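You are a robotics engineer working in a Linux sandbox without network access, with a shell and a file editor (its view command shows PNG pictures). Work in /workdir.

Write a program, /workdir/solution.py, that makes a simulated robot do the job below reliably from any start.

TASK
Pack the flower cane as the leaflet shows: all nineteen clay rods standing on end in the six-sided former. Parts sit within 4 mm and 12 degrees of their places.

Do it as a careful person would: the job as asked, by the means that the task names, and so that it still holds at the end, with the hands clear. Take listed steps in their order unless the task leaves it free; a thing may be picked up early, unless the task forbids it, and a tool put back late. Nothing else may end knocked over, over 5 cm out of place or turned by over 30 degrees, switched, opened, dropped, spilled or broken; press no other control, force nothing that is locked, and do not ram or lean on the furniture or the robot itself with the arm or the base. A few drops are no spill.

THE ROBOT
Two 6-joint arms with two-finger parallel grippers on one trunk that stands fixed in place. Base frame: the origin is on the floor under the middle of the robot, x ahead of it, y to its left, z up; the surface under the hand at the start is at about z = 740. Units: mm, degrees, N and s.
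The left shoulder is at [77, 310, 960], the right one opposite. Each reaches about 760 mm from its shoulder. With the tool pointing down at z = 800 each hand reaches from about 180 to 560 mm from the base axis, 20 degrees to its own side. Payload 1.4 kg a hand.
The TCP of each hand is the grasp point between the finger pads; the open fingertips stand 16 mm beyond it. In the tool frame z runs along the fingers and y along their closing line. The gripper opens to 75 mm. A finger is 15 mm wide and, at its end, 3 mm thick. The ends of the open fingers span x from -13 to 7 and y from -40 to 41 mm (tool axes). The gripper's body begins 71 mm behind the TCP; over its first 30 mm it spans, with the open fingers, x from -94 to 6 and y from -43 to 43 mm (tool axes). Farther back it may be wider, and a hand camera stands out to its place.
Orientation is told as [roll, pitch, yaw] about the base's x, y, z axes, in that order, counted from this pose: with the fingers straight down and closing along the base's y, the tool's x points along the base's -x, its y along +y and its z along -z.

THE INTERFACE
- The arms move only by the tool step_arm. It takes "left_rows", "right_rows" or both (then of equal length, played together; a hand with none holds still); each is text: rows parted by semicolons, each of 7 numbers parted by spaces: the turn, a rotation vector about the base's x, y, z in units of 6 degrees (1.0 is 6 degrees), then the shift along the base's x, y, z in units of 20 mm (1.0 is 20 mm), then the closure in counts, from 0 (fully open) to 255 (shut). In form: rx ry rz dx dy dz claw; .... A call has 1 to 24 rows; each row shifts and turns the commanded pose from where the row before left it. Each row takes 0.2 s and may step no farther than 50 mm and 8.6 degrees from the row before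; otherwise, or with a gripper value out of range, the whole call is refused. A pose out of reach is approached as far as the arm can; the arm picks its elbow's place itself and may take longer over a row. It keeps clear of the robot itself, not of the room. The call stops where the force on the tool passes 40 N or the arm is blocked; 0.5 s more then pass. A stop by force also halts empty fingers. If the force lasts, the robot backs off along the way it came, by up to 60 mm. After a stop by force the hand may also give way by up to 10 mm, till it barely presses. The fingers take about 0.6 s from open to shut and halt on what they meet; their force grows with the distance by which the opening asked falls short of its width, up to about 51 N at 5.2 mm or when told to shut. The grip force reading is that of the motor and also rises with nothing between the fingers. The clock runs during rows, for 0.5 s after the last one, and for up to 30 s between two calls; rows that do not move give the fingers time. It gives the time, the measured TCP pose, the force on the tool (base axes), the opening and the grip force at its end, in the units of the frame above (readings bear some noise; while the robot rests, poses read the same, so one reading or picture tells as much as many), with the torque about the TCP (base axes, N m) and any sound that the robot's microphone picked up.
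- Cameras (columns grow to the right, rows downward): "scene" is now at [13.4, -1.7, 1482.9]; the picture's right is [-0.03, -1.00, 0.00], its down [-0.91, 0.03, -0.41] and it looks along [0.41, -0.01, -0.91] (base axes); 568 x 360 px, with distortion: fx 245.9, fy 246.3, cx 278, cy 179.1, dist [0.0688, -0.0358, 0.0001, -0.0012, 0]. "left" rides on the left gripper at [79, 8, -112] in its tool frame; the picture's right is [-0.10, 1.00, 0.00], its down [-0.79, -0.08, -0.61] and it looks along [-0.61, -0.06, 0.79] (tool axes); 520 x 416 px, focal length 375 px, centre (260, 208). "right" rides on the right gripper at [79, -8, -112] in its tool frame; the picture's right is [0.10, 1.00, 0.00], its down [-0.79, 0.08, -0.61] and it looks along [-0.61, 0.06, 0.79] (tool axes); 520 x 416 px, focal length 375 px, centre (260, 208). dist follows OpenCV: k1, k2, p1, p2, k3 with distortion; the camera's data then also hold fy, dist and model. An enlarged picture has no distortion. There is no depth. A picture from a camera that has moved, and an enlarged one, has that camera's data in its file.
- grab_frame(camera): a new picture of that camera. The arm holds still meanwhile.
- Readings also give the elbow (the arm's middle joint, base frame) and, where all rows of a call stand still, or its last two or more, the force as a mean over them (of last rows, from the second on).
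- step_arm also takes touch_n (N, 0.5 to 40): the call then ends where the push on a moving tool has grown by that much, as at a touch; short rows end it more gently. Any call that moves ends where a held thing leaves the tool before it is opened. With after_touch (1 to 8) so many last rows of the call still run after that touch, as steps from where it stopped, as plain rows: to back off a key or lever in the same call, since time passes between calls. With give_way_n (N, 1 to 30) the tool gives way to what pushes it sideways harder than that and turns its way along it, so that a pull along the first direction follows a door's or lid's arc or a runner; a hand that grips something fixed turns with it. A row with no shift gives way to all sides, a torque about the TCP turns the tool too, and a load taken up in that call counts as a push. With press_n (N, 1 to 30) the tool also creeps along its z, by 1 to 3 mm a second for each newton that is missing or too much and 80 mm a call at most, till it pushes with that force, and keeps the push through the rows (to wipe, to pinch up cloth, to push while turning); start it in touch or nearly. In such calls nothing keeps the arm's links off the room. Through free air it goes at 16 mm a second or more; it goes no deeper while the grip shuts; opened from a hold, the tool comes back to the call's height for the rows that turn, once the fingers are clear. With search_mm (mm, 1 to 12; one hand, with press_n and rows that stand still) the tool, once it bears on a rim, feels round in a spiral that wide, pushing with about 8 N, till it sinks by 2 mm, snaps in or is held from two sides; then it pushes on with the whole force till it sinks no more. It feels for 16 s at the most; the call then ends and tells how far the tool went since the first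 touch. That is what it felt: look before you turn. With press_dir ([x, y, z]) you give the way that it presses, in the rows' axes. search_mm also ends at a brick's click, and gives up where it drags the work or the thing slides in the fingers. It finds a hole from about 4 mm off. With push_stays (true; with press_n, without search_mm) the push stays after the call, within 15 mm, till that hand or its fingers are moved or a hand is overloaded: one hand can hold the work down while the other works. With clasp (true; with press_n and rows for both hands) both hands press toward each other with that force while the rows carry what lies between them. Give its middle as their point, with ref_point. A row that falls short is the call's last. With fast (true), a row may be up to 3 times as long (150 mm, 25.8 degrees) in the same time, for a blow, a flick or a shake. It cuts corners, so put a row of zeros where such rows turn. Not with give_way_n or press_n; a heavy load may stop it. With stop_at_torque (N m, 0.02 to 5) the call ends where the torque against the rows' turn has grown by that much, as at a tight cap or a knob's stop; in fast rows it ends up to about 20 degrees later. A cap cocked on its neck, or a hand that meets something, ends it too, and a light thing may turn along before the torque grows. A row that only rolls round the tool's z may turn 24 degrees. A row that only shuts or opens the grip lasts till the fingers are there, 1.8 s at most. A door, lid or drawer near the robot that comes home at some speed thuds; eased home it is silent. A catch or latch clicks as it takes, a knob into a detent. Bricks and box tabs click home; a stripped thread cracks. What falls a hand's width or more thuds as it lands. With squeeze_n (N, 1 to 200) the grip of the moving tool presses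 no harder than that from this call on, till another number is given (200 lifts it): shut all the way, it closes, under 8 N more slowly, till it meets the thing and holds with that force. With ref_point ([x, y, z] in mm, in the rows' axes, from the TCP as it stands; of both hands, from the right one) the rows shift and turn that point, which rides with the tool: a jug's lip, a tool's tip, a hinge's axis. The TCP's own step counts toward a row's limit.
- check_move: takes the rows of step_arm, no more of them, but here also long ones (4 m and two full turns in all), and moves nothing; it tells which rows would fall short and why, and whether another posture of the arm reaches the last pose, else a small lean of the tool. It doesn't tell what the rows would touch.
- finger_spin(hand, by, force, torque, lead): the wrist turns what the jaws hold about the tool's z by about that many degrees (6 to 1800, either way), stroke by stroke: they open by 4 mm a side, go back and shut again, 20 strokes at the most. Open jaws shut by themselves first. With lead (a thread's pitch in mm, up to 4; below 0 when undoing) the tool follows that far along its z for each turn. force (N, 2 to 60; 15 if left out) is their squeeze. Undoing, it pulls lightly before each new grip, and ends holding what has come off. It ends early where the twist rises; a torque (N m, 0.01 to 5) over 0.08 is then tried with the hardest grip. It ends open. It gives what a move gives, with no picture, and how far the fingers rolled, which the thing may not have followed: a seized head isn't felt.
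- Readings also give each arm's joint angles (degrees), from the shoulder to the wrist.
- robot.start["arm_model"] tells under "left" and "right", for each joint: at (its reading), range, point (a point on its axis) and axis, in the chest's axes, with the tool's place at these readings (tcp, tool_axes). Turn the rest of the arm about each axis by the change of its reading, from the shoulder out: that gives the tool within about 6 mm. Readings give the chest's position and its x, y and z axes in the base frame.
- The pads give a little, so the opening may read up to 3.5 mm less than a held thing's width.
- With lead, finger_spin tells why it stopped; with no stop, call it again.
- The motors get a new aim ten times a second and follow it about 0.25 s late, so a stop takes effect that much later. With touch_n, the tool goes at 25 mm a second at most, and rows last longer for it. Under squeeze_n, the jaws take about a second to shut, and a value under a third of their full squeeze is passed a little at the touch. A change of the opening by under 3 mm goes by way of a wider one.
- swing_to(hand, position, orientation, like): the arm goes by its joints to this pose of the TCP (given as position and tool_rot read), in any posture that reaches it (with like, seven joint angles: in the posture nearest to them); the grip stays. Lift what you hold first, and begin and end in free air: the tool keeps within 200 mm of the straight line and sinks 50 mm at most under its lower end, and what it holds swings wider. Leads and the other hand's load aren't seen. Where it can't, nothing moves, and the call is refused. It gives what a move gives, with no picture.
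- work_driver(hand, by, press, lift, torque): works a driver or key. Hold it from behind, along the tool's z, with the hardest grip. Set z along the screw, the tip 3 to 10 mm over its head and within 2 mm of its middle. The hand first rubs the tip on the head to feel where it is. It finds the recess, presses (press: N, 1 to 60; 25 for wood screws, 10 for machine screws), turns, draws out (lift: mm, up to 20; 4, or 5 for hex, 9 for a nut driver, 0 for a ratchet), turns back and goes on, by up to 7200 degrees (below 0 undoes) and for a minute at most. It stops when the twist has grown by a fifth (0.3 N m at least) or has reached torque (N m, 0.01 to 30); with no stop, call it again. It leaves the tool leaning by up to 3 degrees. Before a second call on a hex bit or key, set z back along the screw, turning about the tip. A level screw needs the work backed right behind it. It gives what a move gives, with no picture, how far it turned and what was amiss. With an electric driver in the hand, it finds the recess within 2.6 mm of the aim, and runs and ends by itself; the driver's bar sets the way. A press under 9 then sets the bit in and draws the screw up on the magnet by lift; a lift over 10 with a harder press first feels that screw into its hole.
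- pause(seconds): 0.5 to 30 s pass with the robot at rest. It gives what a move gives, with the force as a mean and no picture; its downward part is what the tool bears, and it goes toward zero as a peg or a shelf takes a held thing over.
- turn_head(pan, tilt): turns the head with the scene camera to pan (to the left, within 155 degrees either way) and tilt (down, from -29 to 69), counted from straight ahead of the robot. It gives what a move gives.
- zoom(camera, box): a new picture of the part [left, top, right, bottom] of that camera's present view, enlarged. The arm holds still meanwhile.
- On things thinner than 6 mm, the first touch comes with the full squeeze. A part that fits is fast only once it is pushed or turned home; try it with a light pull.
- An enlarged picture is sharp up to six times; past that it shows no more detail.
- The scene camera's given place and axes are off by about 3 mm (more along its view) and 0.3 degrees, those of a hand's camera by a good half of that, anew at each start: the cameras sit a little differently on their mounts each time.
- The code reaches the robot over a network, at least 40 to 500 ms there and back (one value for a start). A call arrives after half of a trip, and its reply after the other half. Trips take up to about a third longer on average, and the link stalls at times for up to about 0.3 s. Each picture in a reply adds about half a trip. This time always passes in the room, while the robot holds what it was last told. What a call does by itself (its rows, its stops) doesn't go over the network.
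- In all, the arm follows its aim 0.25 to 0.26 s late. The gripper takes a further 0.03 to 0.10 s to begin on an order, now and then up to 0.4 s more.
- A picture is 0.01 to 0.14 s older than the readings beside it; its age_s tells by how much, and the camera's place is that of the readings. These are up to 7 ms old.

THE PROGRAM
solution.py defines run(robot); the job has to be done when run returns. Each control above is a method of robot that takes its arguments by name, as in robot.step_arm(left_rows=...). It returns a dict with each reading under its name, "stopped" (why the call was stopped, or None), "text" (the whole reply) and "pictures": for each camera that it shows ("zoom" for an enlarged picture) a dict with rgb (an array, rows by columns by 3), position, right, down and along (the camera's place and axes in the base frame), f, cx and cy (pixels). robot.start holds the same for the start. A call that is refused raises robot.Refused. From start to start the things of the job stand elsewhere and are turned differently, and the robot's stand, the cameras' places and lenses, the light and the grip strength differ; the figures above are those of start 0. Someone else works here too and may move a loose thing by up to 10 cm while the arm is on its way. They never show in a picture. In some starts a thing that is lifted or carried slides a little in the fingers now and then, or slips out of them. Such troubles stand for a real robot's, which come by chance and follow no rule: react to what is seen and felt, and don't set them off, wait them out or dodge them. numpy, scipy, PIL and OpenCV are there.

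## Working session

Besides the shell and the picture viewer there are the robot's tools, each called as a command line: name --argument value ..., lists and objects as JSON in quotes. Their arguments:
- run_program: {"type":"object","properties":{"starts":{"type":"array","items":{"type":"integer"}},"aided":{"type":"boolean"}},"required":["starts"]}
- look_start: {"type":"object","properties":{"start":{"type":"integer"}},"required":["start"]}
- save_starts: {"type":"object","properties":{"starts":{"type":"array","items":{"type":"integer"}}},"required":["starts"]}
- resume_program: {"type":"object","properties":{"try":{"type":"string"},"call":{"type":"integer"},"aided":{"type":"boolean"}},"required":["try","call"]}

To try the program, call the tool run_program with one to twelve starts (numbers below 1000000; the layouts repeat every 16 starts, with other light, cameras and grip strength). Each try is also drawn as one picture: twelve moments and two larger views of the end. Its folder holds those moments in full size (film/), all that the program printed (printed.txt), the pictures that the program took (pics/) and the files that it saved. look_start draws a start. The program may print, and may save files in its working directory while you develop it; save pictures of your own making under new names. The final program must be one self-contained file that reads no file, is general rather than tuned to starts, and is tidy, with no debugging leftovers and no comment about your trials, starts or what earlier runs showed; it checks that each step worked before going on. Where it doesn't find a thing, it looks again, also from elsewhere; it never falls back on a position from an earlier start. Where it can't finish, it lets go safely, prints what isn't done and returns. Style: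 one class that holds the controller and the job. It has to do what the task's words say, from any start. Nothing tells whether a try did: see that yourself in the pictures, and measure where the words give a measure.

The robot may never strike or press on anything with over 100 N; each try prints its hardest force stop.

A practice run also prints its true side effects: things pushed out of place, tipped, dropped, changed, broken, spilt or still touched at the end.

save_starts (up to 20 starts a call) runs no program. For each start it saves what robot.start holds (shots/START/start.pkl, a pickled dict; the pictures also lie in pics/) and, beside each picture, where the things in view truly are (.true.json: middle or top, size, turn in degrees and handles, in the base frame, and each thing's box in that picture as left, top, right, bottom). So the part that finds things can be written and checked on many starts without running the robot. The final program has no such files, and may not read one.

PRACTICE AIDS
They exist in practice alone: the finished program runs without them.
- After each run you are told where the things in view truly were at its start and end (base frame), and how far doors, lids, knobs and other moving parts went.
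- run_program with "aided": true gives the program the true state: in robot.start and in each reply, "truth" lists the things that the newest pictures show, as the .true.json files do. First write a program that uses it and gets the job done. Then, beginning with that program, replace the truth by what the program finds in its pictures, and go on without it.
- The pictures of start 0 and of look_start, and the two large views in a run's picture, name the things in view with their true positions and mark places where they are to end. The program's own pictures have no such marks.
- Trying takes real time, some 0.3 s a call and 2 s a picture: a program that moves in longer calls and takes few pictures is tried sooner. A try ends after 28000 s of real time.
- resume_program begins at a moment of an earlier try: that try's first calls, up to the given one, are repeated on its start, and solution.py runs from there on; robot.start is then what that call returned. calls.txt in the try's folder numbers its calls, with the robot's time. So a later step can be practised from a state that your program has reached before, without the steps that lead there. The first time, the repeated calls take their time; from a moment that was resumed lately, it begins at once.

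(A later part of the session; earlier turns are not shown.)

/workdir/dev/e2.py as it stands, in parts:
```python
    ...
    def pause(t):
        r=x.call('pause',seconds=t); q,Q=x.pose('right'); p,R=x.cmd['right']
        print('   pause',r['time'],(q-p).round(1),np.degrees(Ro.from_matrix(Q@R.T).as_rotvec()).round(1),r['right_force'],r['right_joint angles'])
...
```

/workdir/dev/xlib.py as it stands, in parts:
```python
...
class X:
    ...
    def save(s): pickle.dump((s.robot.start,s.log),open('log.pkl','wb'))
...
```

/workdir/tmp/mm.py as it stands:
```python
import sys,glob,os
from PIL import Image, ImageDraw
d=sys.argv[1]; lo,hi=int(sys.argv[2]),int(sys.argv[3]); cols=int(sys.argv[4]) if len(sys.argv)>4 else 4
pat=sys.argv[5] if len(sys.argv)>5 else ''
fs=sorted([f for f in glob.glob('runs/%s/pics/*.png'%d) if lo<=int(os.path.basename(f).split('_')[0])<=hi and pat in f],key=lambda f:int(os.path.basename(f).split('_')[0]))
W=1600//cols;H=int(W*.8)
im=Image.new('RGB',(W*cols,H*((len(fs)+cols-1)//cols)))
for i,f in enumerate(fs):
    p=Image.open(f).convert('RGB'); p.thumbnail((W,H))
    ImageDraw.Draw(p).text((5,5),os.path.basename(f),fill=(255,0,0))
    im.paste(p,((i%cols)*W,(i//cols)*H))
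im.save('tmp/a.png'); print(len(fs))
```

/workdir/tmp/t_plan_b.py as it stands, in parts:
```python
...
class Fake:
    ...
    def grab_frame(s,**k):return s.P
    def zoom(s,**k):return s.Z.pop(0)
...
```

run_program --starts '[404,405,406,407,408,409,410,411,412,413,414,415]'

```text
start 404: the program ran to its end; ended at 1643 s after 708 calls; force stops 0; side effects: none; picture: runs/040_start404/film.png
truly, at the start (base frame, mm): petal rod middle [419.0, 140.0, 763.0], turned -71.0 degrees; petal rod middle [393.0, 191.0, 763.0], turned -74.0 degrees; petal rod middle [366.0, 241.0, 763.0], turned -73.0 degrees; petal rod middle [486.0, 175.0, 763.0], turned -53.0 degrees; petal rod middle [459.0, 225.0, 763.0], turned -70.0 degrees; petal rod middle [433.0, 276.0, 763.0], turned -66.0 degrees; leaf rod middle [339.0, 294.0, 763.0], turned -74.0 degrees; leaf rod middle [406.0, 328.0, 763.0], turned -65.0 degrees; leaf rod middle [312.0, 346.0, 763.0], turned -74.0 degrees; leaf rod middle [370.0, -311.0, 763.0], turned -81.0 degrees; leaf rod middle [445.0, -312.0, 763.0], turned -93.0 degrees; leaf rod middle [354.0, -382.0, 763.0], turned 41.0 degrees; filler rod middle [374.0, -138.0, 763.0], turned -103.0 degrees; filler rod middle [344.0, -195.0, 763.0], turned 58.0 degrees; filler rod middle [372.0, -252.0, 763.0], turned -98.0 degrees; filler rod middle [454.0, -139.0, 763.0], turned -94.0 degrees
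truly, at the end (base frame, mm): petal rod middle [534.0, -10.0, 765.0], turned -30.0 degrees; petal rod middle [534.0, 10.0, 765.0], turned 30.0 degrees; petal rod middle [516.0, 22.0, 765.0], turned 90.0 degrees; petal rod middle [497.0, 11.0, 765.0], turned 150.0 degrees; petal rod middle [498.0, -10.0, 765.0], turned -147.0 degrees; petal rod middle [517.0, -19.0, 765.0], turned -90.0 degrees; leaf rod middle [477.0, 0.0, 765.0], turned -180.0 degrees; leaf rod middle [495.0, -32.0, 765.0], turned -120.0 degrees; leaf rod middle [496.0, 33.0, 765.0], turned 119.0 degrees; leaf rod middle [534.0, -33.0, 765.0], turned -60.0 degrees; leaf rod middle [553.0, 0.0, 765.0], turned 0.0 degrees; leaf rod middle [535.0, 33.0, 765.0], turned 63.0 degrees; filler rod middle [514.0, 38.0, 765.0], turned 90.0 degrees; filler rod middle [549.0, 18.0, 765.0], turned 30.0 degrees; filler rod middle [512.0, -38.0, 765.0], turned -90.0 degrees; filler rod middle [482.0, -18.0, 765.0], turned -150.0 degrees
All nineteen rods stand in their places.

start 405: the program ran to its end; ended at 1694 s after 749 calls; force stops 0; side effects: none; picture: runs/040_start405/film.png
truly, at the start (base frame, mm): petal rod middle [303.0, 42.0, 763.0], turned -120.0 degrees; petal rod middle [325.0, 94.0, 763.0], turned -123.0 degrees; petal rod middle [346.0, 147.0, 763.0], turned -122.0 degrees; petal rod middle [373.0, 14.0, 763.0], turned -102.0 degrees; petal rod middle [394.0, 67.0, 763.0], turned -119.0 degrees; petal rod middle [415.0, 119.0, 763.0], turned -115.0 degrees; leaf rod middle [368.0, 202.0, 763.0], turned -123.0 degrees; leaf rod middle [437.0, 174.0, 763.0], turned -114.0 degrees; leaf rod middle [393.0, 269.0, 763.0], turned -125.0 degrees; leaf rod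 middle [349.0, -445.0, 763.0], turned -99.0 degrees; leaf rod middle [420.0, -470.0, 763.0], turned -111.0 degrees; leaf rod middle [261.0, -522.0, 746.0], turned -60.0 degrees; filler rod middle [406.0, -282.0, 763.0], turned -121.0 degrees; filler rod middle [387.0, -336.0, 763.0], turned -104.0 degrees; filler rod middle [369.0, -390.0, 763.0], turned -116.0 degrees; filler rod middle [481.0, -308.0, 763.0], turned -112.0 degrees
truly, at the end (base frame, mm): petal rod middle [465.0, -171.0, 765.0], turned -90.0 degrees; petal rod middle [484.0, -141.0, 765.0], turned 32.0 degrees; petal rod middle [447.0, -138.0, 765.0], turned 150.0 degrees; petal rod middle [483.0, -161.0, 765.0], turned -30.0 degrees; petal rod middle [466.0, -129.0, 765.0], turned 89.0 degrees; petal rod middle [447.0, -160.0, 765.0], turned -150.0 degrees; leaf rod middle [503.0, -151.0, 765.0], turned 3.0 degrees; leaf rod middle [446.0, -117.0, 765.0], turned 120.0 degrees; leaf rod middle [484.0, -183.0, 765.0], turned -61.0 degrees; leaf rod middle [484.0, -117.0, 765.0], turned 60.0 degrees; leaf rod middle [427.0, -149.0, 765.0], turned -177.0 degrees; leaf rod middle [446.0, -183.0, 765.0], turned -120.0 degrees; filler rod middle [465.0, -112.0, 765.0], turned 90.0 degrees; filler rod middle [432.0, -130.0, 765.0], turned 150.0 degrees; filler rod middle [465.0, -188.0, 765.0], turned -90.0 degrees; filler rod middle [432.0, -170.0, 765.0], turned -150.0 degrees
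All nineteen rods stand in their places.

start 406: the program ran to its end; ended at 1457 s after 692 calls; force stops 0; side effects: none; picture: runs/040_start406/film.png
truly, at the start (base frame, mm): petal rod middle [414.0, 17.0, 763.0], turned -84.0 degrees; petal rod middle [400.0, 72.0, 763.0], turned -87.0 degrees; petal rod middle [385.0, 127.0, 763.0], turned -86.0 degrees; petal rod middle [487.0, 36.0, 763.0], turned -66.0 degrees; petal rod middle [472.0, 91.0, 763.0], turned -83.0 degrees; petal rod middle [458.0, 146.0, 763.0], turned -78.0 degrees; leaf rod middle [370.0, 184.0, 763.0], turned -87.0 degrees; leaf rod middle [443.0, 203.0, 763.0], turned -78.0 degrees; leaf rod middle [356.0, 241.0, 763.0], turned -87.0 degrees; leaf rod middle [463.0, -481.0, 763.0], turned -71.0 degrees; leaf rod middle [537.0, -469.0, 763.0], turned -82.0 degrees; leaf rod middle [472.0, -539.0, 763.0], turned -94.0 degrees; filler rod middle [435.0, -310.0, 763.0], turned -92.0 degrees; filler rod middle [444.0, -366.0, 763.0], turned -75.0 degrees; filler rod middle [453.0, -423.0, 763.0], turned -88.0 degrees; filler rod middle [514.0, -297.0, 763.0], turned -84.0 degrees
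truly, at the end (base frame, mm): petal rod middle [466.0, -129.0, 765.0], turned 90.0 degrees; petal rod middle [447.0, -139.0, 765.0], turned 150.0 degrees; petal rod middle [483.0, -160.0, 765.0], turned -32.0 degrees; petal rod middle [484.0, -140.0, 765.0], turned 30.0 degrees; petal rod middle [467.0, -170.0, 765.0], turned -90.0 degrees; petal rod middle [447.0, -162.0, 765.0], turned -149.0 degrees; leaf rod middle [503.0, -150.0, 765.0], turned -1.0 degrees; leaf rod middle [427.0, -150.0, 765.0], turned -179.0 degrees; leaf rod middle [448.0, -117.0, 765.0], turned 120.0 degrees; leaf rod middle [484.0, -117.0, 765.0], turned 61.0 degrees; leaf rod middle [446.0, -183.0, 765.0], turned -120.0 degrees; leaf rod middle [484.0, -183.0, 765.0], turned -60.0 degrees; filler rod middle [498.0, -169.0, 765.0], turned -30.0 degrees; filler rod middle [498.0, -131.0, 765.0], turned 30.0 degrees; filler rod middle [466.0, -112.0, 765.0], turned 90.0 degrees; filler rod middle [464.0, -188.0, 765.0], turned -90.0 degrees
All nineteen rods stand in their places.

start 407: the program ran to its end; ended at 1359 s after 638 calls; force stops 0; side effects: none; picture: runs/040_start407/film.png
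truly, at the start (base frame, mm): petal rod middle [374.0, 170.0, 763.0], turned -96.0 degrees; petal rod middle [371.0, 227.0, 763.0], turned -99.0 degrees; petal rod middle [369.0, 284.0, 763.0], turned -98.0 degrees; petal rod middle [449.0, 173.0, 763.0], turned -78.0 degrees; petal rod middle [514.0, 256.0, 750.0], turned 108.0 degrees; petal rod middle [459.0, 305.0, 763.0], turned 2.0 degrees; leaf rod middle [367.0, 343.0, 763.0], turned -99.0 degrees; leaf rod middle [442.0, 346.0, 763.0], turned -90.0 degrees; leaf rod middle [365.0, 402.0, 763.0], turned -100.0 degrees; leaf rod middle [362.0, -296.0, 763.0], turned -98.0 degrees; leaf rod middle [434.0, -319.0, 763.0], turned -109.0 degrees; leaf rod middle [329.0, -358.0, 763.0], turned -155.0 degrees; filler rod middle [415.0, -131.0, 763.0], turned -120.0 degrees; filler rod middle [398.0, -185.0, 763.0], turned -102.0 degrees; filler rod middle [380.0, -240.0, 763.0], turned -115.0 degrees; filler rod middle [491.0, -155.0, 763.0], turned -111.0 degrees
truly, at the end (base frame, mm): petal rod middle [484.0, -10.0, 765.0], turned -30.0 degrees; petal rod middle [466.0, -21.0, 765.0], turned -90.0 degrees; petal rod middle [466.0, 21.0, 765.0], turned 90.0 degrees; petal rod middle [447.0, 12.0, 765.0], turned 150.0 degrees; petal rod middle [447.0, -10.0, 765.0], turned -148.0 degrees; petal rod middle [483.0, 10.0, 765.0], turned 31.0 degrees; leaf rod middle [484.0, -33.0, 765.0], turned -59.0 degrees; leaf rod middle [427.0, 1.0, 765.0], turned -179.0 degrees; leaf rod middle [446.0, 33.0, 765.0], turned 120.0 degrees; leaf rod middle [503.0, 0.0, 765.0], turned 0.0 degrees; leaf rod middle [446.0, -33.0, 765.0], turned -119.0 degrees; leaf rod middle [484.0, 33.0, 765.0], turned 60.0 degrees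; filler rod middle [464.0, 38.0, 765.0], turned 90.0 degrees; filler rod middle [498.0, 19.0, 765.0], turned 30.0 degrees; filler rod middle [465.0, -38.0, 765.0], turned -90.0 degrees; filler rod middle [432.0, 19.0, 765.0], turned 150.0 degrees
All nineteen rods stand in their places.

start 408: the program ran to its end; ended at 1640 s after 682 calls; force stops 0; side effects: none; picture: runs/040_start408/film.png
truly, at the start (base frame, mm): petal rod middle [356.0, 241.0, 763.0], turned -126.0 degrees; petal rod middle [382.0, 292.0, 763.0], turned -129.0 degrees; petal rod middle [408.0, 342.0, 763.0], turned -128.0 degrees; petal rod middle [422.0, 207.0, 763.0], turned -108.0 degrees; petal rod middle [449.0, 257.0, 763.0], turned -125.0 degrees; petal rod middle [475.0, 308.0, 763.0], turned -121.0 degrees; leaf rod middle [435.0, 395.0, 763.0], turned -129.0 degrees; leaf rod middle [502.0, 360.0, 763.0], turned -120.0 degrees; leaf rod middle [462.0, 447.0, 763.0], turned -129.0 degrees; leaf rod middle [452.0, -244.0, 763.0], turned -103.0 degrees; leaf rod middle [522.0, -273.0, 763.0], turned -114.0 degrees; leaf rod middle [370.0, -283.0, 746.0], turned 55.0 degrees; filler rod middle [518.0, -84.0, 763.0], turned -124.0 degrees; filler rod middle [481.0, -125.0, 763.0], turned 69.0 degrees; filler rod middle [475.0, -189.0, 763.0], turned -120.0 degrees; filler rod middle [592.0, -114.0, 763.0], turned -116.0 degrees
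truly, at the end (base frame, mm): petal rod middle [534.0, 60.0, 765.0], turned 30.0 degrees; petal rod middle [497.0, 62.0, 765.0], turned 150.0 degrees; petal rod middle [515.0, 71.0, 765.0], turned 91.0 degrees; petal rod middle [534.0, 40.0, 765.0], turned -30.0 degrees; petal rod middle [514.0, 29.0, 765.0], turned -91.0 degrees; petal rod middle [497.0, 40.0, 765.0], turned -150.0 degrees; leaf rod middle [533.0, 84.0, 765.0], turned 58.0 degrees; leaf rod middle [477.0, 50.0, 765.0], turned 180.0 degrees; leaf rod middle [496.0, 83.0, 765.0], turned 120.0 degrees; leaf rod middle [553.0, 50.0, 765.0], turned 0.0 degrees; leaf rod middle [534.0, 17.0, 765.0], turned -60.0 degrees; leaf rod middle [495.0, 17.0, 765.0], turned -118.0 degrees; filler rod middle [482.0, 32.0, 765.0], turned -150.0 degrees; filler rod middle [548.0, 70.0, 765.0], turned 30.0 degrees; filler rod middle [482.0, 69.0, 765.0], turned 150.0 degrees; filler rod middle [514.0, 88.0, 765.0], turned 90.0 degrees
All nineteen rods stand in their places.

start 409: the program ran to its end; ended at 1391 s after 662 calls; force stops 0; side effects: none; picture: runs/040_start409/film.png
truly, at the start (base frame, mm): petal rod middle [494.0, -27.0, 763.0], turned -102.0 degrees; petal rod middle [497.0, 30.0, 763.0], turned -105.0 degrees; petal rod middle [500.0, 87.0, 763.0], turned -104.0 degrees; petal rod middle [569.0, -32.0, 763.0], turned -84.0 degrees; petal rod middle [572.0, 25.0, 763.0], turned -101.0 degrees; petal rod middle [575.0, 82.0, 763.0], turned -96.0 degrees; leaf rod middle [504.0, 145.0, 763.0], turned -104.0 degrees; leaf rod middle [579.0, 141.0, 763.0], turned -96.0 degrees; leaf rod middle [507.0, 204.0, 763.0], turned -105.0 degrees; leaf rod middle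 [485.0, -471.0, 763.0], turned -74.0 degrees; leaf rod middle [559.0, -463.0, 763.0], turned -85.0 degrees; leaf rod middle [378.0, -456.0, 757.0], turned 125.0 degrees; filler rod middle [466.0, -299.0, 763.0], turned -95.0 degrees; filler rod middle [472.0, -356.0, 763.0], turned -78.0 degrees; filler rod middle [478.0, -412.0, 763.0], turned -91.0 degrees; filler rod middle [545.0, -290.0, 763.0], turned -87.0 degrees
truly, at the end (base frame, mm): petal rod middle [483.0, -161.0, 765.0], turned -30.0 degrees; petal rod middle [465.0, -171.0, 765.0], turned -88.0 degrees; petal rod middle [466.0, -129.0, 765.0], turned 90.0 degrees; petal rod middle [483.0, -139.0, 765.0], turned 31.0 degrees; petal rod middle [447.0, -160.0, 765.0], turned -149.0 degrees; petal rod middle [447.0, -139.0, 765.0], turned 150.0 degrees; leaf rod middle [503.0, -150.0, 765.0], turned 0.0 degrees; leaf rod middle [427.0, -149.0, 765.0], turned 179.0 degrees; leaf rod middle [446.0, -117.0, 765.0], turned 121.0 degrees; leaf rod middle [484.0, -183.0, 765.0], turned -60.0 degrees; leaf rod middle [446.0, -183.0, 765.0], turned -119.0 degrees; leaf rod middle [485.0, -117.0, 765.0], turned 61.0 degrees; filler rod middle [498.0, -169.0, 765.0], turned -30.0 degrees; filler rod middle [498.0, -131.0, 765.0], turned 30.0 degrees; filler rod middle [465.0, -112.0, 765.0], turned 90.0 degrees; filler rod middle [432.0, -130.0, 765.0], turned 150.0 degrees
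Setback: the petal rod isn't where it was.
All nineteen rods stand in their places.

start 410: the program ran to its end; ended at 2129 s after 850 calls; force stops 0; side effects: none; picture: runs/040_start410/film.png
truly, at the start (base frame, mm): petal rod middle [433.0, 103.0, 763.0], turned -94.0 degrees; petal rod middle [429.0, 159.0, 763.0], turned -97.0 degrees; petal rod middle [424.0, 216.0, 763.0], turned -96.0 degrees; petal rod middle [508.0, 108.0, 763.0], turned -76.0 degrees; petal rod middle [504.0, 165.0, 763.0], turned -93.0 degrees; petal rod middle [499.0, 222.0, 763.0], turned -89.0 degrees; leaf rod middle [420.0, 275.0, 763.0], turned -97.0 degrees; leaf rod middle [495.0, 281.0, 763.0], turned -88.0 degrees; leaf rod middle [415.0, 334.0, 763.0], turned -97.0 degrees; leaf rod middle [502.0, -366.0, 763.0], turned -84.0 degrees; leaf rod middle [577.0, -372.0, 763.0], turned -95.0 degrees; leaf rod middle [498.0, -425.0, 763.0], turned -107.0 degrees; filler rod middle [514.0, -194.0, 763.0], turned -106.0 degrees; filler rod middle [510.0, -251.0, 763.0], turned -89.0 degrees; filler rod middle [522.0, -306.0, 763.0], turned 71.0 degrees; filler rod middle [594.0, -199.0, 763.0], turned -97.0 degrees
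truly, at the end (base frame, mm): petal rod middle [484.0, -60.0, 765.0], turned -30.0 degrees; petal rod middle [466.0, -29.0, 765.0], turned 90.0 degrees; petal rod middle [483.0, -39.0, 765.0], turned 30.0 degrees; petal rod middle [448.0, -59.0, 765.0], turned -150.0 degrees; petal rod middle [447.0, -39.0, 765.0], turned 150.0 degrees; petal rod middle [465.0, -70.0, 765.0], turned -90.0 degrees; leaf rod middle [447.0, -17.0, 765.0], turned 120.0 degrees; leaf rod middle [446.0, -82.0, 765.0], turned -120.0 degrees; leaf rod middle [427.0, -50.0, 765.0], turned -179.0 degrees; leaf rod middle [484.0, -17.0, 765.0], turned 60.0 degrees; leaf rod middle [484.0, -83.0, 765.0], turned -60.0 degrees; leaf rod middle [503.0, -50.0, 765.0], turned 0.0 degrees; filler rod middle [497.0, -70.0, 765.0], turned -30.0 degrees; filler rod middle [498.0, -31.0, 765.0], turned 30.0 degrees; filler rod middle [465.0, -12.0, 765.0], turned 90.0 degrees; filler rod middle [464.0, -87.0, 765.0], turned -90.0 degrees
Setback: the right arm stopped: stopped in row 9 (right hand): the held thing left the tool; the commanded pose is now the measured one.
Setback: the right arm stopped: stopped in row 9 (right hand): the held thing left the tool; the commanded pose is now the measured one.
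Setback: the left arm stopped: stopped in row 10 (left hand): the held thing left the tool; the commanded pose is now the measured one.
Setback: the filler rod isn't where it was.
Setback: the filler rod can't be made out in the fingers.
All nineteen rods stand in their places.

start 411: the program ran to its end; ended at 1773 s after 753 calls; force stops 0; side effects: none; picture: runs/040_start411/film.png
truly, at the start (base frame, mm): petal rod middle [328.0, 1.0, 763.0], turned -102.0 degrees; petal rod middle [331.0, 58.0, 763.0], turned -105.0 degrees; petal rod middle [335.0, 115.0, 763.0], turned -104.0 degrees; petal rod middle [403.0, -4.0, 763.0], turned -84.0 degrees; petal rod middle [406.0, 53.0, 763.0], turned -101.0 degrees; petal rod middle [410.0, 110.0, 763.0], turned -97.0 degrees; leaf rod middle [339.0, 173.0, 763.0], turned -105.0 degrees; leaf rod middle [414.0, 169.0, 763.0], turned -96.0 degrees; leaf rod middle [343.0, 232.0, 763.0], turned -105.0 degrees; leaf rod middle [424.0, -453.0, 763.0], turned -83.0 degrees; leaf rod middle [499.0, -457.0, 763.0], turned -94.0 degrees; leaf rod middle [314.0, -456.0, 757.0], turned -67.0 degrees; filler rod middle [433.0, -280.0, 763.0], turned -105.0 degrees; filler rod middle [430.0, -337.0, 763.0], turned -88.0 degrees; filler rod middle [427.0, -394.0, 763.0], turned -100.0 degrees; filler rod middle [513.0, -284.0, 763.0], turned -96.0 degrees
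truly, at the end (base frame, mm): petal rod middle [483.0, -139.0, 765.0], turned 30.0 degrees; petal rod middle [483.0, -160.0, 765.0], turned -32.0 degrees; petal rod middle [465.0, -129.0, 765.0], turned 90.0 degrees; petal rod middle [465.0, -171.0, 765.0], turned -90.0 degrees; petal rod middle [447.0, -161.0, 765.0], turned -150.0 degrees; petal rod middle [447.0, -140.0, 765.0], turned 150.0 degrees; leaf rod middle [503.0, -150.0, 765.0], turned 0.0 degrees; leaf rod middle [427.0, -149.0, 765.0], turned -180.0 degrees; leaf rod middle [446.0, -182.0, 765.0], turned -120.0 degrees; leaf rod middle [484.0, -183.0, 765.0], turned -60.0 degrees; leaf rod middle [446.0, -117.0, 765.0], turned 120.0 degrees; leaf rod middle [484.0, -117.0, 765.0], turned 60.0 degrees; filler rod middle [465.0, -112.0, 765.0], turned 90.0 degrees; filler rod middle [498.0, -131.0, 765.0], turned 30.0 degrees; filler rod middle [498.0, -169.0, 765.0], turned -30.0 degrees; filler rod middle [432.0, -131.0, 765.0], turned 150.0 degrees
Setback: the right arm stopped: stopped in row 11 (right hand): the held thing left the tool; the commanded pose is now the measured one.
Setback: the left arm stopped: stopped in row 12 (left hand): the held thing left the tool; the commanded pose is now the measured one.
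All nineteen rods stand in their places.

start 412: the program ran to its end; ended at 1890 s after 869 calls; force stops 1, the hardest at 40 N; side effects: none; picture: runs/040_start412/film.png
truly, at the start (base frame, mm): petal rod middle [258.0, 41.0, 763.0], turned -123.0 degrees; petal rod middle [282.0, 92.0, 763.0], turned -126.0 degrees; petal rod middle [306.0, 144.0, 763.0], turned -125.0 degrees; petal rod middle [326.0, 9.0, 763.0], turned -106.0 degrees; petal rod middle [350.0, 61.0, 763.0], turned -123.0 degrees; petal rod middle [374.0, 112.0, 763.0], turned -118.0 degrees; leaf rod middle [331.0, 197.0, 763.0], turned -126.0 degrees; leaf rod middle [399.0, 166.0, 763.0], turned -117.0 degrees; leaf rod middle [356.0, 251.0, 763.0], turned -127.0 degrees; leaf rod middle [431.0, -411.0, 763.0], turned -93.0 degrees; leaf rod middle [504.0, -428.0, 763.0], turned -105.0 degrees; leaf rod middle [361.0, -432.0, 746.0], turned 58.0 degrees; filler rod middle [470.0, -242.0, 763.0], turned -115.0 degrees; filler rod middle [457.0, -298.0, 763.0], turned -98.0 degrees; filler rod middle [444.0, -353.0, 763.0], turned -111.0 degrees; filler rod middle [548.0, -261.0, 763.0], turned -107.0 degrees
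truly, at the end (base frame, mm): petal rod middle [483.0, -89.0, 765.0], turned 30.0 degrees; petal rod middle [447.0, -89.0, 765.0], turned 150.0 degrees; petal rod middle [447.0, -111.0, 765.0], turned -151.0 degrees; petal rod middle [483.0, -109.0, 765.0], turned -30.0 degrees; petal rod middle [465.0, -79.0, 765.0], turned 90.0 degrees; petal rod middle [466.0, -121.0, 765.0], turned -90.0 degrees; leaf rod middle [446.0, -67.0, 765.0], turned 120.0 degrees; leaf rod middle [485.0, -133.0, 765.0], turned -62.0 degrees; leaf rod middle [427.0, -100.0, 765.0], turned 180.0 degrees; leaf rod middle [483.0, -67.0, 765.0], turned 58.0 degrees; leaf rod middle [503.0, -99.0, 765.0], turned 0.0 degrees; leaf rod middle [446.0, -133.0, 765.0], turned -120.0 degrees; filler rod middle [498.0, -81.0, 765.0], turned 30.0 degrees; filler rod middle [498.0, -119.0, 765.0], turned -30.0 degrees; filler rod middle [464.0, -62.0, 765.0], turned 90.0 degrees; filler rod middle [432.0, -120.0, 765.0], turned -150.0 degrees
Setback: the right arm stopped: stopped in row 10 (right hand): the held thing left the tool; the commanded pose is now the measured one.
Setback: the leaf rod isn't where it was.
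Setback: the right arm stopped: stopped in row 8 (right hand): the force on the tool passed its limit at 40 N (the readings are from after the stop); the commanded pose is now the measured one.
All nineteen rods stand in their places.

start 413: the program ran to its end; ended at 1521 s after 681 calls; force stops 0; side effects: none; picture: runs/040_start413/film.png
truly, at the start (base frame, mm): petal rod middle [380.0, 71.0, 763.0], turned -112.0 degrees; petal rod middle [393.0, 126.0, 763.0], turned -114.0 degrees; petal rod middle [406.0, 182.0, 763.0], turned -114.0 degrees; petal rod middle [453.0, 53.0, 763.0], turned -94.0 degrees; petal rod middle [466.0, 109.0, 763.0], turned -111.0 degrees; petal rod middle [479.0, 164.0, 763.0], turned -106.0 degrees; leaf rod middle [419.0, 239.0, 763.0], turned -114.0 degrees; leaf rod middle [492.0, 222.0, 763.0], turned -106.0 degrees; leaf rod middle [433.0, 296.0, 763.0], turned -115.0 degrees; leaf rod middle [543.0, -411.0, 763.0], turned -70.0 degrees; leaf rod middle [617.0, -398.0, 763.0], turned -82.0 degrees; leaf rod middle [405.0, -385.0, 757.0], turned -97.0 degrees; filler rod middle [514.0, -240.0, 763.0], turned -92.0 degrees; filler rod middle [523.0, -296.0, 763.0], turned -75.0 degrees; filler rod middle [533.0, -352.0, 763.0], turned -87.0 degrees; filler rod middle [592.0, -226.0, 763.0], turned -83.0 degrees
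truly, at the end (base frame, mm): petal rod middle [533.0, -90.0, 765.0], turned 30.0 degrees; petal rod middle [515.0, -79.0, 765.0], turned 90.0 degrees; petal rod middle [497.0, -88.0, 765.0], turned 150.0 degrees; petal rod middle [534.0, -110.0, 765.0], turned -29.0 degrees; petal rod middle [516.0, -120.0, 765.0], turned -90.0 degrees; petal rod middle [498.0, -111.0, 765.0], turned -154.0 degrees; leaf rod middle [535.0, -68.0, 765.0], turned 62.0 degrees; leaf rod middle [478.0, -99.0, 765.0], turned -180.0 degrees; leaf rod middle [496.0, -133.0, 765.0], turned -121.0 degrees; leaf rod middle [496.0, -67.0, 765.0], turned 120.0 degrees; leaf rod middle [534.0, -133.0, 765.0], turned -59.0 degrees; leaf rod middle [553.0, -100.0, 765.0], turned 0.0 degrees; filler rod middle [549.0, -82.0, 765.0], turned 30.0 degrees; filler rod middle [515.0, -62.0, 765.0], turned 90.0 degrees; filler rod middle [548.0, -120.0, 765.0], turned -30.0 degrees; filler rod middle [482.0, -80.0, 765.0], turned 150.0 degrees
All nineteen rods stand in their places.

start 414: the program ran to its end; ended at 1714 s after 746 calls; force stops 0; side effects: none; picture: runs/040_start414/film.png
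truly, at the start (base frame, mm): petal rod middle [470.0, 225.0, 763.0], turned -102.0 degrees; petal rod middle [474.0, 282.0, 763.0], turned -105.0 degrees; petal rod middle [478.0, 338.0, 763.0], turned -104.0 degrees; petal rod middle [545.0, 220.0, 763.0], turned -84.0 degrees; petal rod middle [549.0, 277.0, 763.0], turned -101.0 degrees; petal rod middle [553.0, 334.0, 763.0], turned -97.0 degrees; leaf rod middle [482.0, 397.0, 763.0], turned -105.0 degrees; leaf rod middle [556.0, 392.0, 763.0], turned -96.0 degrees; leaf rod middle [485.0, 456.0, 763.0], turned -106.0 degrees; leaf rod middle [436.0, -248.0, 763.0], turned -78.0 degrees; leaf rod middle [511.0, -246.0, 763.0], turned -89.0 degrees; leaf rod middle [326.0, -301.0, 757.0], turned 72.0 degrees; filler rod middle [430.0, -75.0, 763.0], turned -100.0 degrees; filler rod middle [432.0, -132.0, 763.0], turned -83.0 degrees; filler rod middle [434.0, -189.0, 763.0], turned -95.0 degrees; filler rod middle [510.0, -72.0, 763.0], turned -91.0 degrees
truly, at the end (base frame, mm): petal rod middle [447.0, 39.0, 765.0], turned -150.0 degrees; petal rod middle [466.0, 71.0, 765.0], turned 89.0 degrees; petal rod middle [483.0, 39.0, 765.0], turned -30.0 degrees; petal rod middle [466.0, 29.0, 765.0], turned -91.0 degrees; petal rod middle [483.0, 60.0, 765.0], turned 30.0 degrees; petal rod middle [447.0, 61.0, 765.0], turned 149.0 degrees; leaf rod middle [503.0, 50.0, 765.0], turned 0.0 degrees; leaf rod middle [484.0, 17.0, 765.0], turned -61.0 degrees; leaf rod middle [446.0, 17.0, 765.0], turned -121.0 degrees; leaf rod middle [428.0, 50.0, 765.0], turned 180.0 degrees; leaf rod middle [447.0, 83.0, 765.0], turned 120.0 degrees; leaf rod middle [484.0, 83.0, 765.0], turned 61.0 degrees; filler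 rod middle [499.0, 67.0, 765.0], turned 30.0 degrees; filler rod middle [465.0, 12.0, 765.0], turned -90.0 degrees; filler rod middle [432.0, 69.0, 765.0], turned 150.0 degrees; filler rod middle [432.0, 32.0, 765.0], turned -150.0 degrees
Setback: the right arm stopped: stopped in row 13 (right hand): the held thing left the tool; the commanded pose is now the measured one.
All nineteen rods stand in their places.

start 415: the program ran to its end; ended at 1575 s after 707 calls; force stops 0; side effects: none; picture: runs/040_start415/film.png
truly, at the start (base frame, mm): petal rod middle [452.0, 110.0, 763.0], turned -75.0 degrees; petal rod middle [430.0, 163.0, 763.0], turned -78.0 degrees; petal rod middle [407.0, 215.0, 763.0], turned -77.0 degrees; petal rod middle [521.0, 140.0, 763.0], turned -57.0 degrees; petal rod middle [499.0, 192.0, 763.0], turned -74.0 degrees; petal rod middle [476.0, 245.0, 763.0], turned -70.0 degrees; leaf rod middle [384.0, 269.0, 763.0], turned -78.0 degrees; leaf rod middle [453.0, 299.0, 763.0], turned -69.0 degrees; leaf rod middle [360.0, 323.0, 763.0], turned -78.0 degrees; leaf rod middle [430.0, -355.0, 763.0], turned -80.0 degrees; leaf rod middle [505.0, -354.0, 763.0], turned -91.0 degrees; leaf rod middle [337.0, -471.0, 757.0], turned -81.0 degrees; filler rod middle [428.0, -182.0, 763.0], turned -101.0 degrees; filler rod middle [429.0, -239.0, 763.0], turned -84.0 degrees; filler rod middle [429.0, -295.0, 763.0], turned -97.0 degrees; filler rod middle [508.0, -181.0, 763.0], turned -93.0 degrees
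truly, at the end (base frame, mm): petal rod middle [467.0, -70.0, 765.0], turned -90.0 degrees; petal rod middle [483.0, -39.0, 765.0], turned 30.0 degrees; petal rod middle [466.0, -29.0, 765.0], turned 90.0 degrees; petal rod middle [446.0, -60.0, 765.0], turned -150.0 degrees; petal rod middle [447.0, -39.0, 765.0], turned 150.0 degrees; petal rod middle [484.0, -59.0, 765.0], turned -30.0 degrees; leaf rod middle [446.0, -82.0, 765.0], turned -119.0 degrees; leaf rod middle [427.0, -50.0, 765.0], turned -178.0 degrees; leaf rod middle [446.0, -17.0, 765.0], turned 121.0 degrees; leaf rod middle [484.0, -83.0, 765.0], turned -62.0 degrees; leaf rod middle [503.0, -50.0, 765.0], turned 0.0 degrees; leaf rod middle [484.0, -17.0, 765.0], turned 61.0 degrees; filler rod middle [498.0, -31.0, 765.0], turned 30.0 degrees; filler rod middle [465.0, -12.0, 765.0], turned 90.0 degrees; filler rod middle [432.0, -31.0, 765.0], turned 150.0 degrees; filler rod middle [432.0, -69.0, 765.0], turned -150.0 degrees
Setback: the petal rod isn't where it was.
All nineteen rods stand in their places.
```

```bash
cd /workdir && cat > tmp/ends.py <<'E'
import sys,glob,os
from PIL import Image, ImageDraw
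runs=sorted(glob.glob('runs/%s_*'%sys.argv[1]))
W,H=450,360
im=Image.new('RGB',(W*4,H*((len(runs)+3)//4)))
for i,r in enumerate(runs):
    f=sorted(glob.glob(r+'/pics/*_zoom.png'),key=lambda f:int(os.path.basename(f).split('_')[0]))[-1]
    p=Image.open(f).convert('RGB').resize((W,H));ImageDraw.Draw(p).text((5,5),r+' '+os.path.basename(f),fill=(255,0,0))
    im.paste(p,((i%4)*W,(i//4)*H))
im.save('tmp/a.png')
E
python tmp/ends.py 040; ls runs/040_start412 runs/040_start412/film
```

```text
runs/040_start412:
calls.txt
film
film.png
pics
printed.txt
solution.py

runs/040_start412/film:
00_0s.png
01_63s.png
02_115s.png
03_196s.png
04_311s.png
05_480s.png
06_662s.png
07_861s.png
08_1072s.png
09_1268s.png
10_1563s.png
11_1890s.png
```

View /workdir/tmp/a.png

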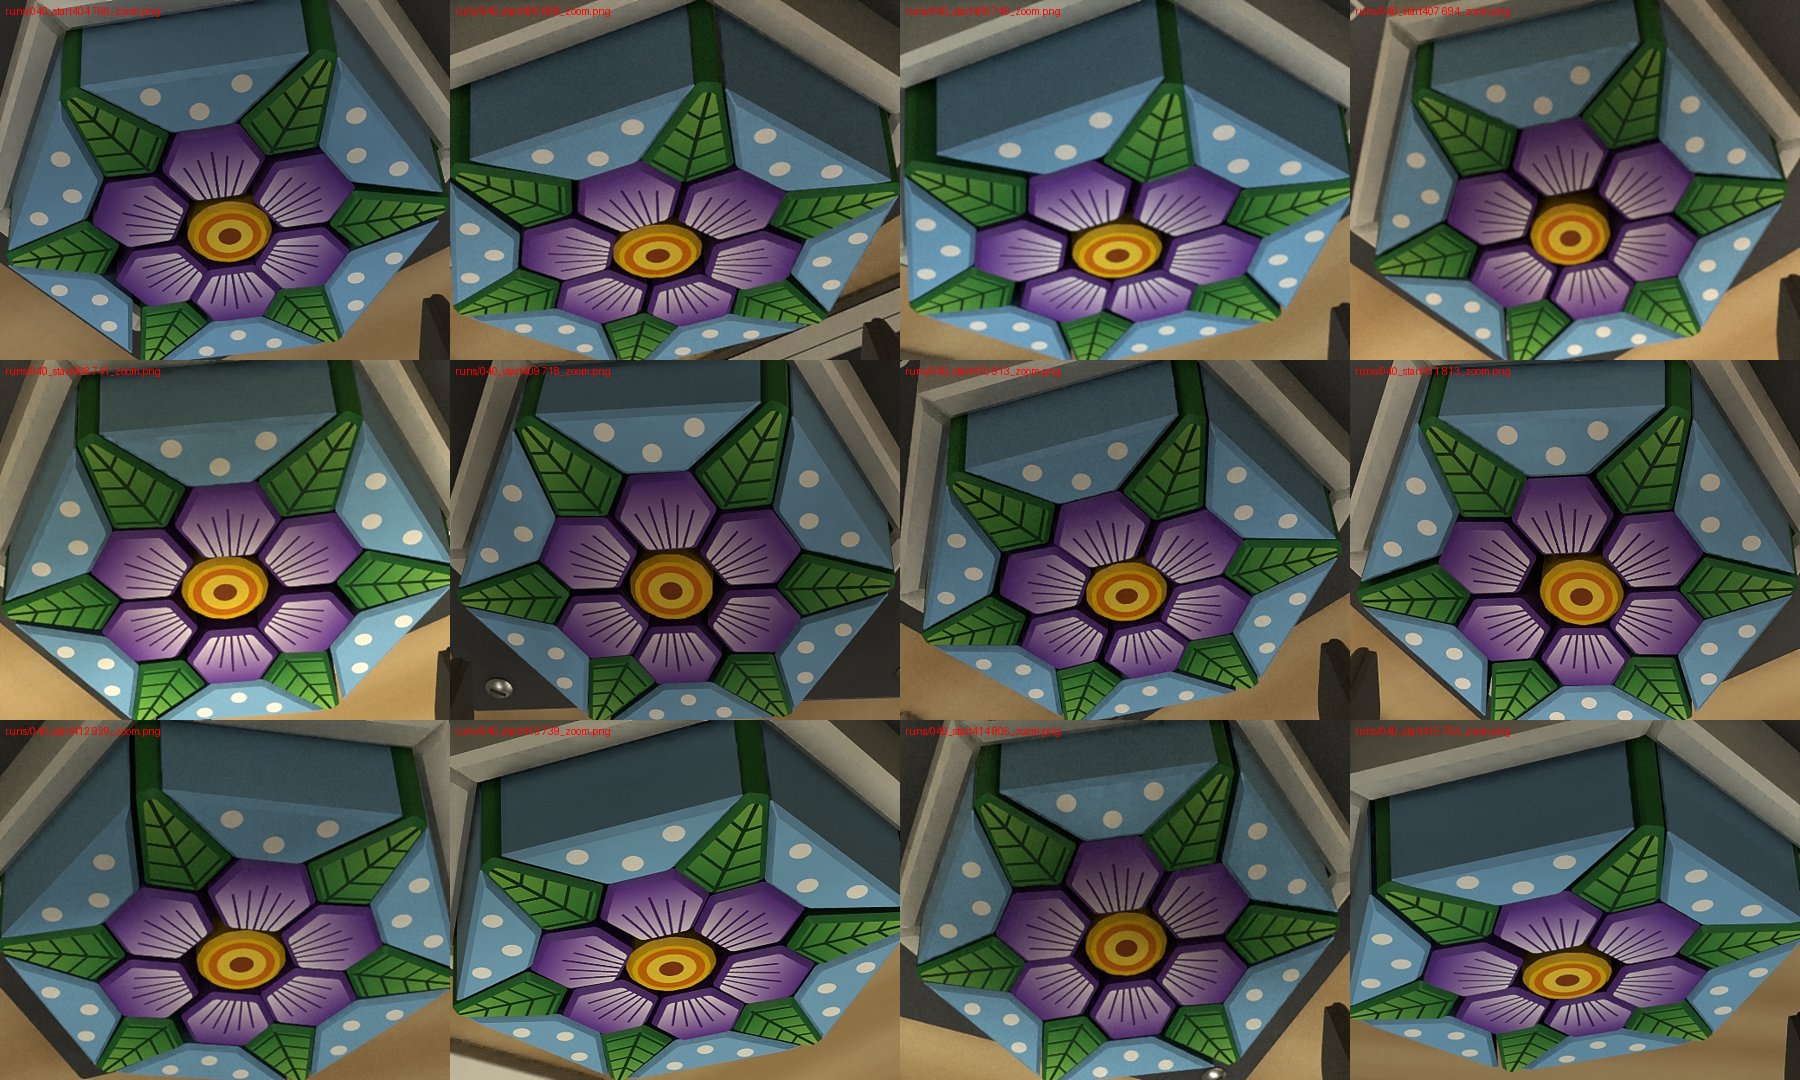

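```bash
cd /workdir && grep -n -i "stop" runs/040_start412/calls.txt runs/040_start410/calls.txt | head; awk '$4=="turn_head"' runs/040_start412/calls.txt; echo; awk '$4=="turn_head"' runs/040_start410/calls.txt; ls runs/040_start412/pics | grep scene.png | sort -n | tr '\n' ' '; echo; ls runs/040_start410/pics | grep scene.png | sort -n | tr '\n' ' '
```

```text
5 12.1 s turn_head
227 480.1 s turn_head
314 661.5 s turn_head
525 1144.2 s turn_head

5 11.2 s turn_head
185 444.4 s turn_head
251 611.1 s turn_head
278 691.2 s turn_head
315 795.5 s turn_head
383 996.1 s turn_head
000_scene.png 007_scene.png 266_scene.png 358_scene.png 579_scene.png 
000_scene.png 008_scene.png 224_scene.png 295_scene.png 324_scene.png 363_scene.png 435_scene.png 
```

```bash
cd /workdir && sed -n 505,526p runs/040_start412/calls.txt; python tmp/mm.py 040_start412 556 579 4; cp tmp/a.png tmp/b.png; sed -n 366,384p runs/040_start410/calls.txt; python tmp/mm.py 040_start410 416 435 4
```

```text
505 1091.5 s step_arm
506 1091.6 s grab_frame
507 1092.5 s step_arm
508 1094.0 s step_arm
509 1097.2 s step_arm
510 1097.3 s zoom
511 1105.2 s step_arm
512 1108.8 s step_arm
513 1113.7 s step_arm
514 1113.9 s grab_frame
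515 1116.5 s swing_to
516 1119.1 s step_arm
517 1122.2 s step_arm
518 1126.0 s step_arm
519 1129.0 s step_arm
520 1132.1 s step_arm
521 1134.2 s step_arm
522 1135.1 s swing_to
523 1138.3 s step_arm
524 1143.0 s step_arm
525 1144.2 s turn_head
526 1144.3 s grab_frame
5
366 950.3 s step_arm
367 953.8 s step_arm
368 954.9 s step_arm
369 957.5 s step_arm
370 961.0 s step_arm
371 961.3 s zoom
372 965.2 s step_arm
373 965.6 s zoom
374 973.7 s step_arm
375 974.0 s grab_frame
376 978.6 s step_arm
377 981.6 s step_arm
378 982.7 s step_arm
379 984.3 s step_arm
380 987.8 s step_arm
381 993.5 s step_arm
382 994.7 s step_arm
383 996.1 s turn_head
384 996.4 s grab_frame
4
```

View /workdir/tmp/b.png

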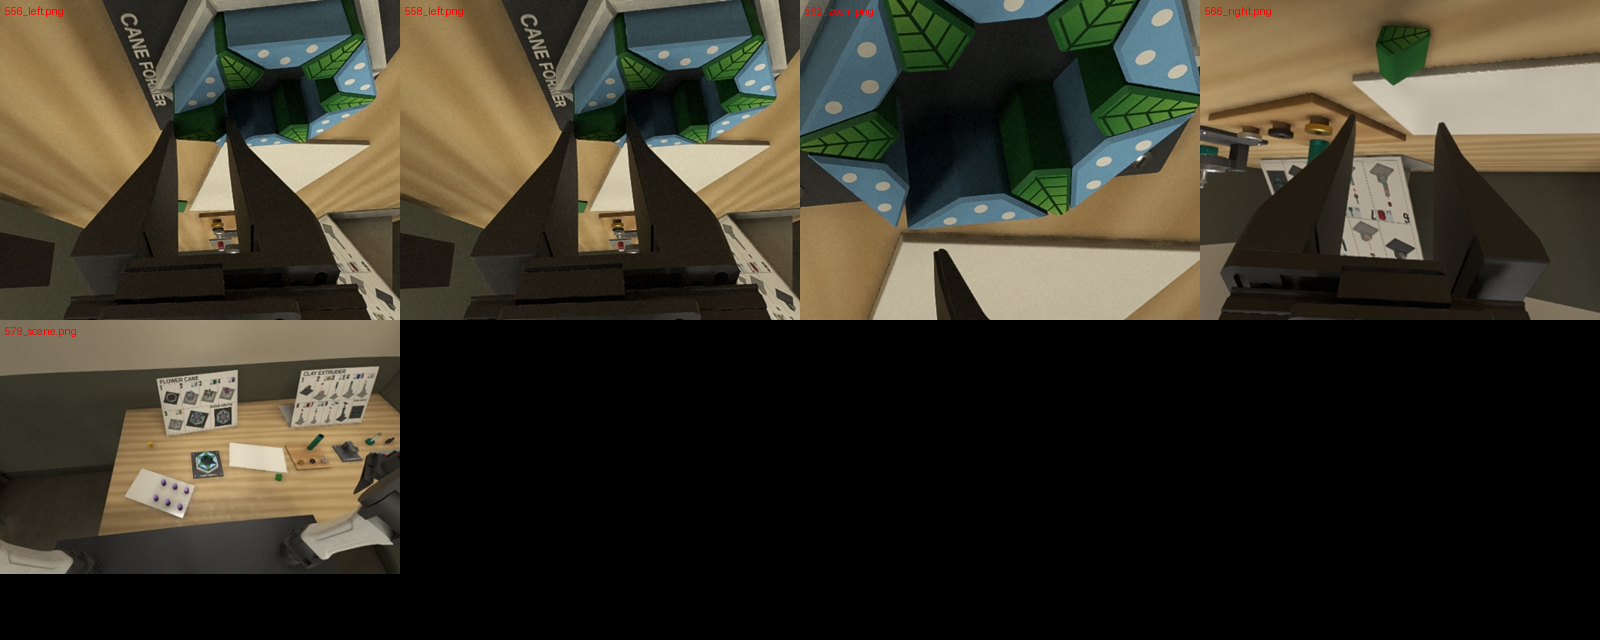

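View /workdir/tmp/a.png

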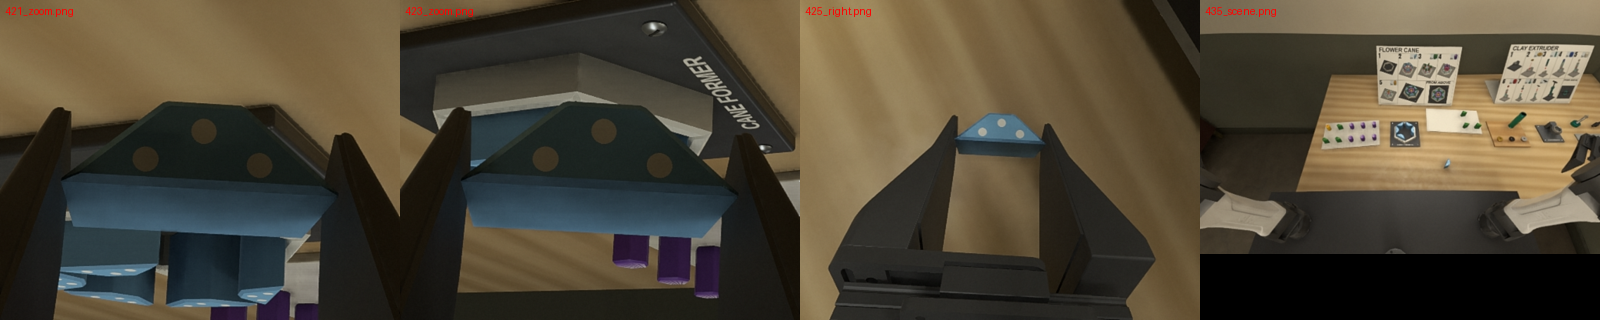

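```bash
cd /workdir && cat > solution.py <<'E'
def run(robot):
    print(robot.start["text"])
    r = robot.grab_frame(camera="right")
    for t in r.get("truth") or []:
        print(t)
    robot.zoom(camera="right", box=[130, 60, 390, 268])
    robot.grab_frame(camera="scene")
    robot.zoom(camera="scene", box=[320, 170, 480, 271])
    print(robot.pause(seconds=1)["text"])
E
```

```text
(no output)
```

resume_program --try "040_start412" --call 520 --aided true

```text
start 412: the program ran to its end; ended at 1135 s after 5 calls; force stops 0; side effects: none; picture: runs/041_start412/film.png
truly, at the start (base frame, mm): petal rod middle [258.0, 41.0, 763.0], turned -123.0 degrees; petal rod middle [282.0, 92.0, 763.0], turned -126.0 degrees; petal rod middle [306.0, 144.0, 763.0], turned -125.0 degrees; petal rod middle [326.0, 9.0, 763.0], turned -106.0 degrees; petal rod middle [350.0, 61.0, 763.0], turned -123.0 degrees; petal rod middle [374.0, 112.0, 763.0], turned -118.0 degrees; leaf rod middle [331.0, 197.0, 763.0], turned -126.0 degrees; leaf rod middle [399.0, 166.0, 763.0], turned -117.0 degrees; leaf rod middle [356.0, 251.0, 763.0], turned -127.0 degrees; leaf rod middle [431.0, -411.0, 763.0], turned -93.0 degrees; leaf rod middle [504.0, -428.0, 763.0], turned -105.0 degrees; leaf rod middle [361.0, -432.0, 746.0], turned 58.0 degrees; filler rod middle [470.0, -242.0, 763.0], turned -115.0 degrees; filler rod middle [457.0, -298.0, 763.0], turned -98.0 degrees; filler rod middle [444.0, -353.0, 763.0], turned -111.0 degrees; filler rod middle [548.0, -261.0, 763.0], turned -107.0 degrees
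truly, at the end (base frame, mm): petal rod middle [258.0, 41.0, 763.0], turned -123.0 degrees; petal rod middle [282.0, 92.0, 763.0], turned -126.0 degrees; petal rod middle [306.0, 144.0, 763.0], turned -125.0 degrees; petal rod middle [326.0, 9.0, 763.0], turned -106.0 degrees; petal rod middle [350.0, 61.0, 763.0], turned -123.0 degrees; petal rod middle [374.0, 112.0, 763.0], turned -118.0 degrees; leaf rod middle [445.0, -69.0, 765.0], turned 120.0 degrees; leaf rod middle [484.0, -132.0, 765.0], turned -60.0 degrees; leaf rod middle [427.0, -100.0, 765.0], turned 180.0 degrees; leaf rod middle [483.0, -67.0, 765.0], turned 60.0 degrees; leaf rod middle [502.0, -100.0, 765.0], turned 0.0 degrees; leaf rod middle [361.0, -432.0, 746.0], turned 58.0 degrees; filler rod middle [497.0, -81.0, 765.0], turned 30.0 degrees; filler rod middle [498.0, -119.0, 765.0], turned -30.0 degrees; filler rod middle [464.0, -62.0, 765.0], turned 90.0 degrees; filler rod middle [433.0, -120.0, 765.0], turned -150.0 degrees
 34.0], 'yaw': -106.0, 'tilt': 0, 'foot_top_z': [746.0, 780.0]}
{'name': 'petal rod', 'centre': [350.0, 61.0, 763.0], 'size': [19.0, 22.0, 34.0], 'yaw': -123.0, 'tilt': 0, 'foot_top_z': [746.0, 780.0]}
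{'name': 'petal rod', 'centre': [374.0, 112.0, 763.0], 'size': [19.0, 22.0, 34.0], 'yaw': -118.0, 'tilt': 0, 'foot_top_z': [746.0, 780.0]}
{'name': 'leaf rod', 'centre': [445.0, -69.0, 765.0], 'size': [27.0, 18.0, 34.0], 'yaw': 120.0, 'tilt': 0, 'foot_top_z': [748.0, 782.0]}
{'name': 'leaf rod', 'centre': [484.0, -132.0, 765.0], 'size': [27.0, 18.0, 34.0], 'yaw': -60.0, 'tilt': 0, 'foot_top_z': [748.0, 782.0]}
{'name': 'leaf rod', 'centre': [427.0, -100.0, 765.0], 'size': [27.0, 18.0, 34.0], 'yaw': 180.0, 'tilt': 0, 'foot_top_z': [748.0, 782.0]}
{'name': 'leaf rod', 'centre': [483.0, -67.0, 765.0], 'size': [27.0, 18.0, 34.0], 'yaw': 60.0, 'tilt': 0, 'foot_top_z': [748.0, 782.0]}
{'name': 'leaf rod', 'centre': [502.0, -100.0, 765.0], 'size': [27.0, 18.0, 34.0], 'yaw': 0.0, 'tilt': 0, 'foot_top_z': [748.0, 782.0]}
{'name': 'leaf rod', 'centre': [361.0, -432.0, 746.0], 'size': [27.0, 18.0, 34.0], 'yaw': 58.0, 'tilt': 90, 'foot_top_z': [733.0, 759.0]}
{'name': 'filler rod', 'centre': [497.0, -81.0, 765.0], 'size': [14.0, 45.0, 34.0], 'yaw': 30.0, 'tilt': 0, 'foot_top_z': [748.0, 782.0]}
{'name': 'filler rod', 'centre': [498.0, -119.0, 765.0], 'size': [14.0, 45.0, 34.0], 'yaw': -30.0, 'tilt': 0, 'foot_top_z': [748.0, 782.0]}
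{'name': 'filler rod', 'centre': [464.0, -62.0, 765.0], 'size': [14.0, 45.0, 34.0], 'yaw': 90.0, 'tilt': 0, 'foot_top_z': [748.0, 782.0]}
{'name': 'filler rod', 'centre': [433.0, -120.0, 765.0], 'size': [14.0, 45.0, 34.0], 'yaw': -150.0, 'tilt': 0, 'foot_top_z': [748.0, 782.0]}
time: 1134.6
left_position: [175.0, 523.7, 1001.0]
left_tool_rot: [-0.3, -0.5, 40.5]
left_force: [0.7, 0.5, -0.7]
left_mean force: [0.38, 0.24, 0.14]
left_ft_torque: [0.0, 0.0, -0.01]
left_finger_gap: 35.3
left_grasp_force: 0.1
left_joint angles: [-59.8, 4.2, 0.0, 95.4, 80.0, 89.5, -19.3]
left_elbow: [79.9, 334.1, 1222.9]
right_position: [348.7, -419.8, 752.2]
right_tool_rot: [-1.6, -36.5, -33.4]
right_force: [0.2, 0.6, 1.1]
right_mean force: [-0.27, 0.41, 1.08]
right_ft_torque: [0.01, 0.0, 0.0]
right_finger_gap: 41.2
right_grasp_force: 0.1
right_joint angles: [-18.8, 20.9, 0.0, 150.8, -27.0, 100.3, 11.9]
right_elbow: [168.0, -336.8, 1207.1]
chest position: [-0.1, -0.2, 960.2]
chest axes: [[1.0, 0.0, 0.0], [0.0, 1.0, 0.0], [0.0, 0.0, 1.0]]
head pan, tilt: [-6.0, 59.0]
```

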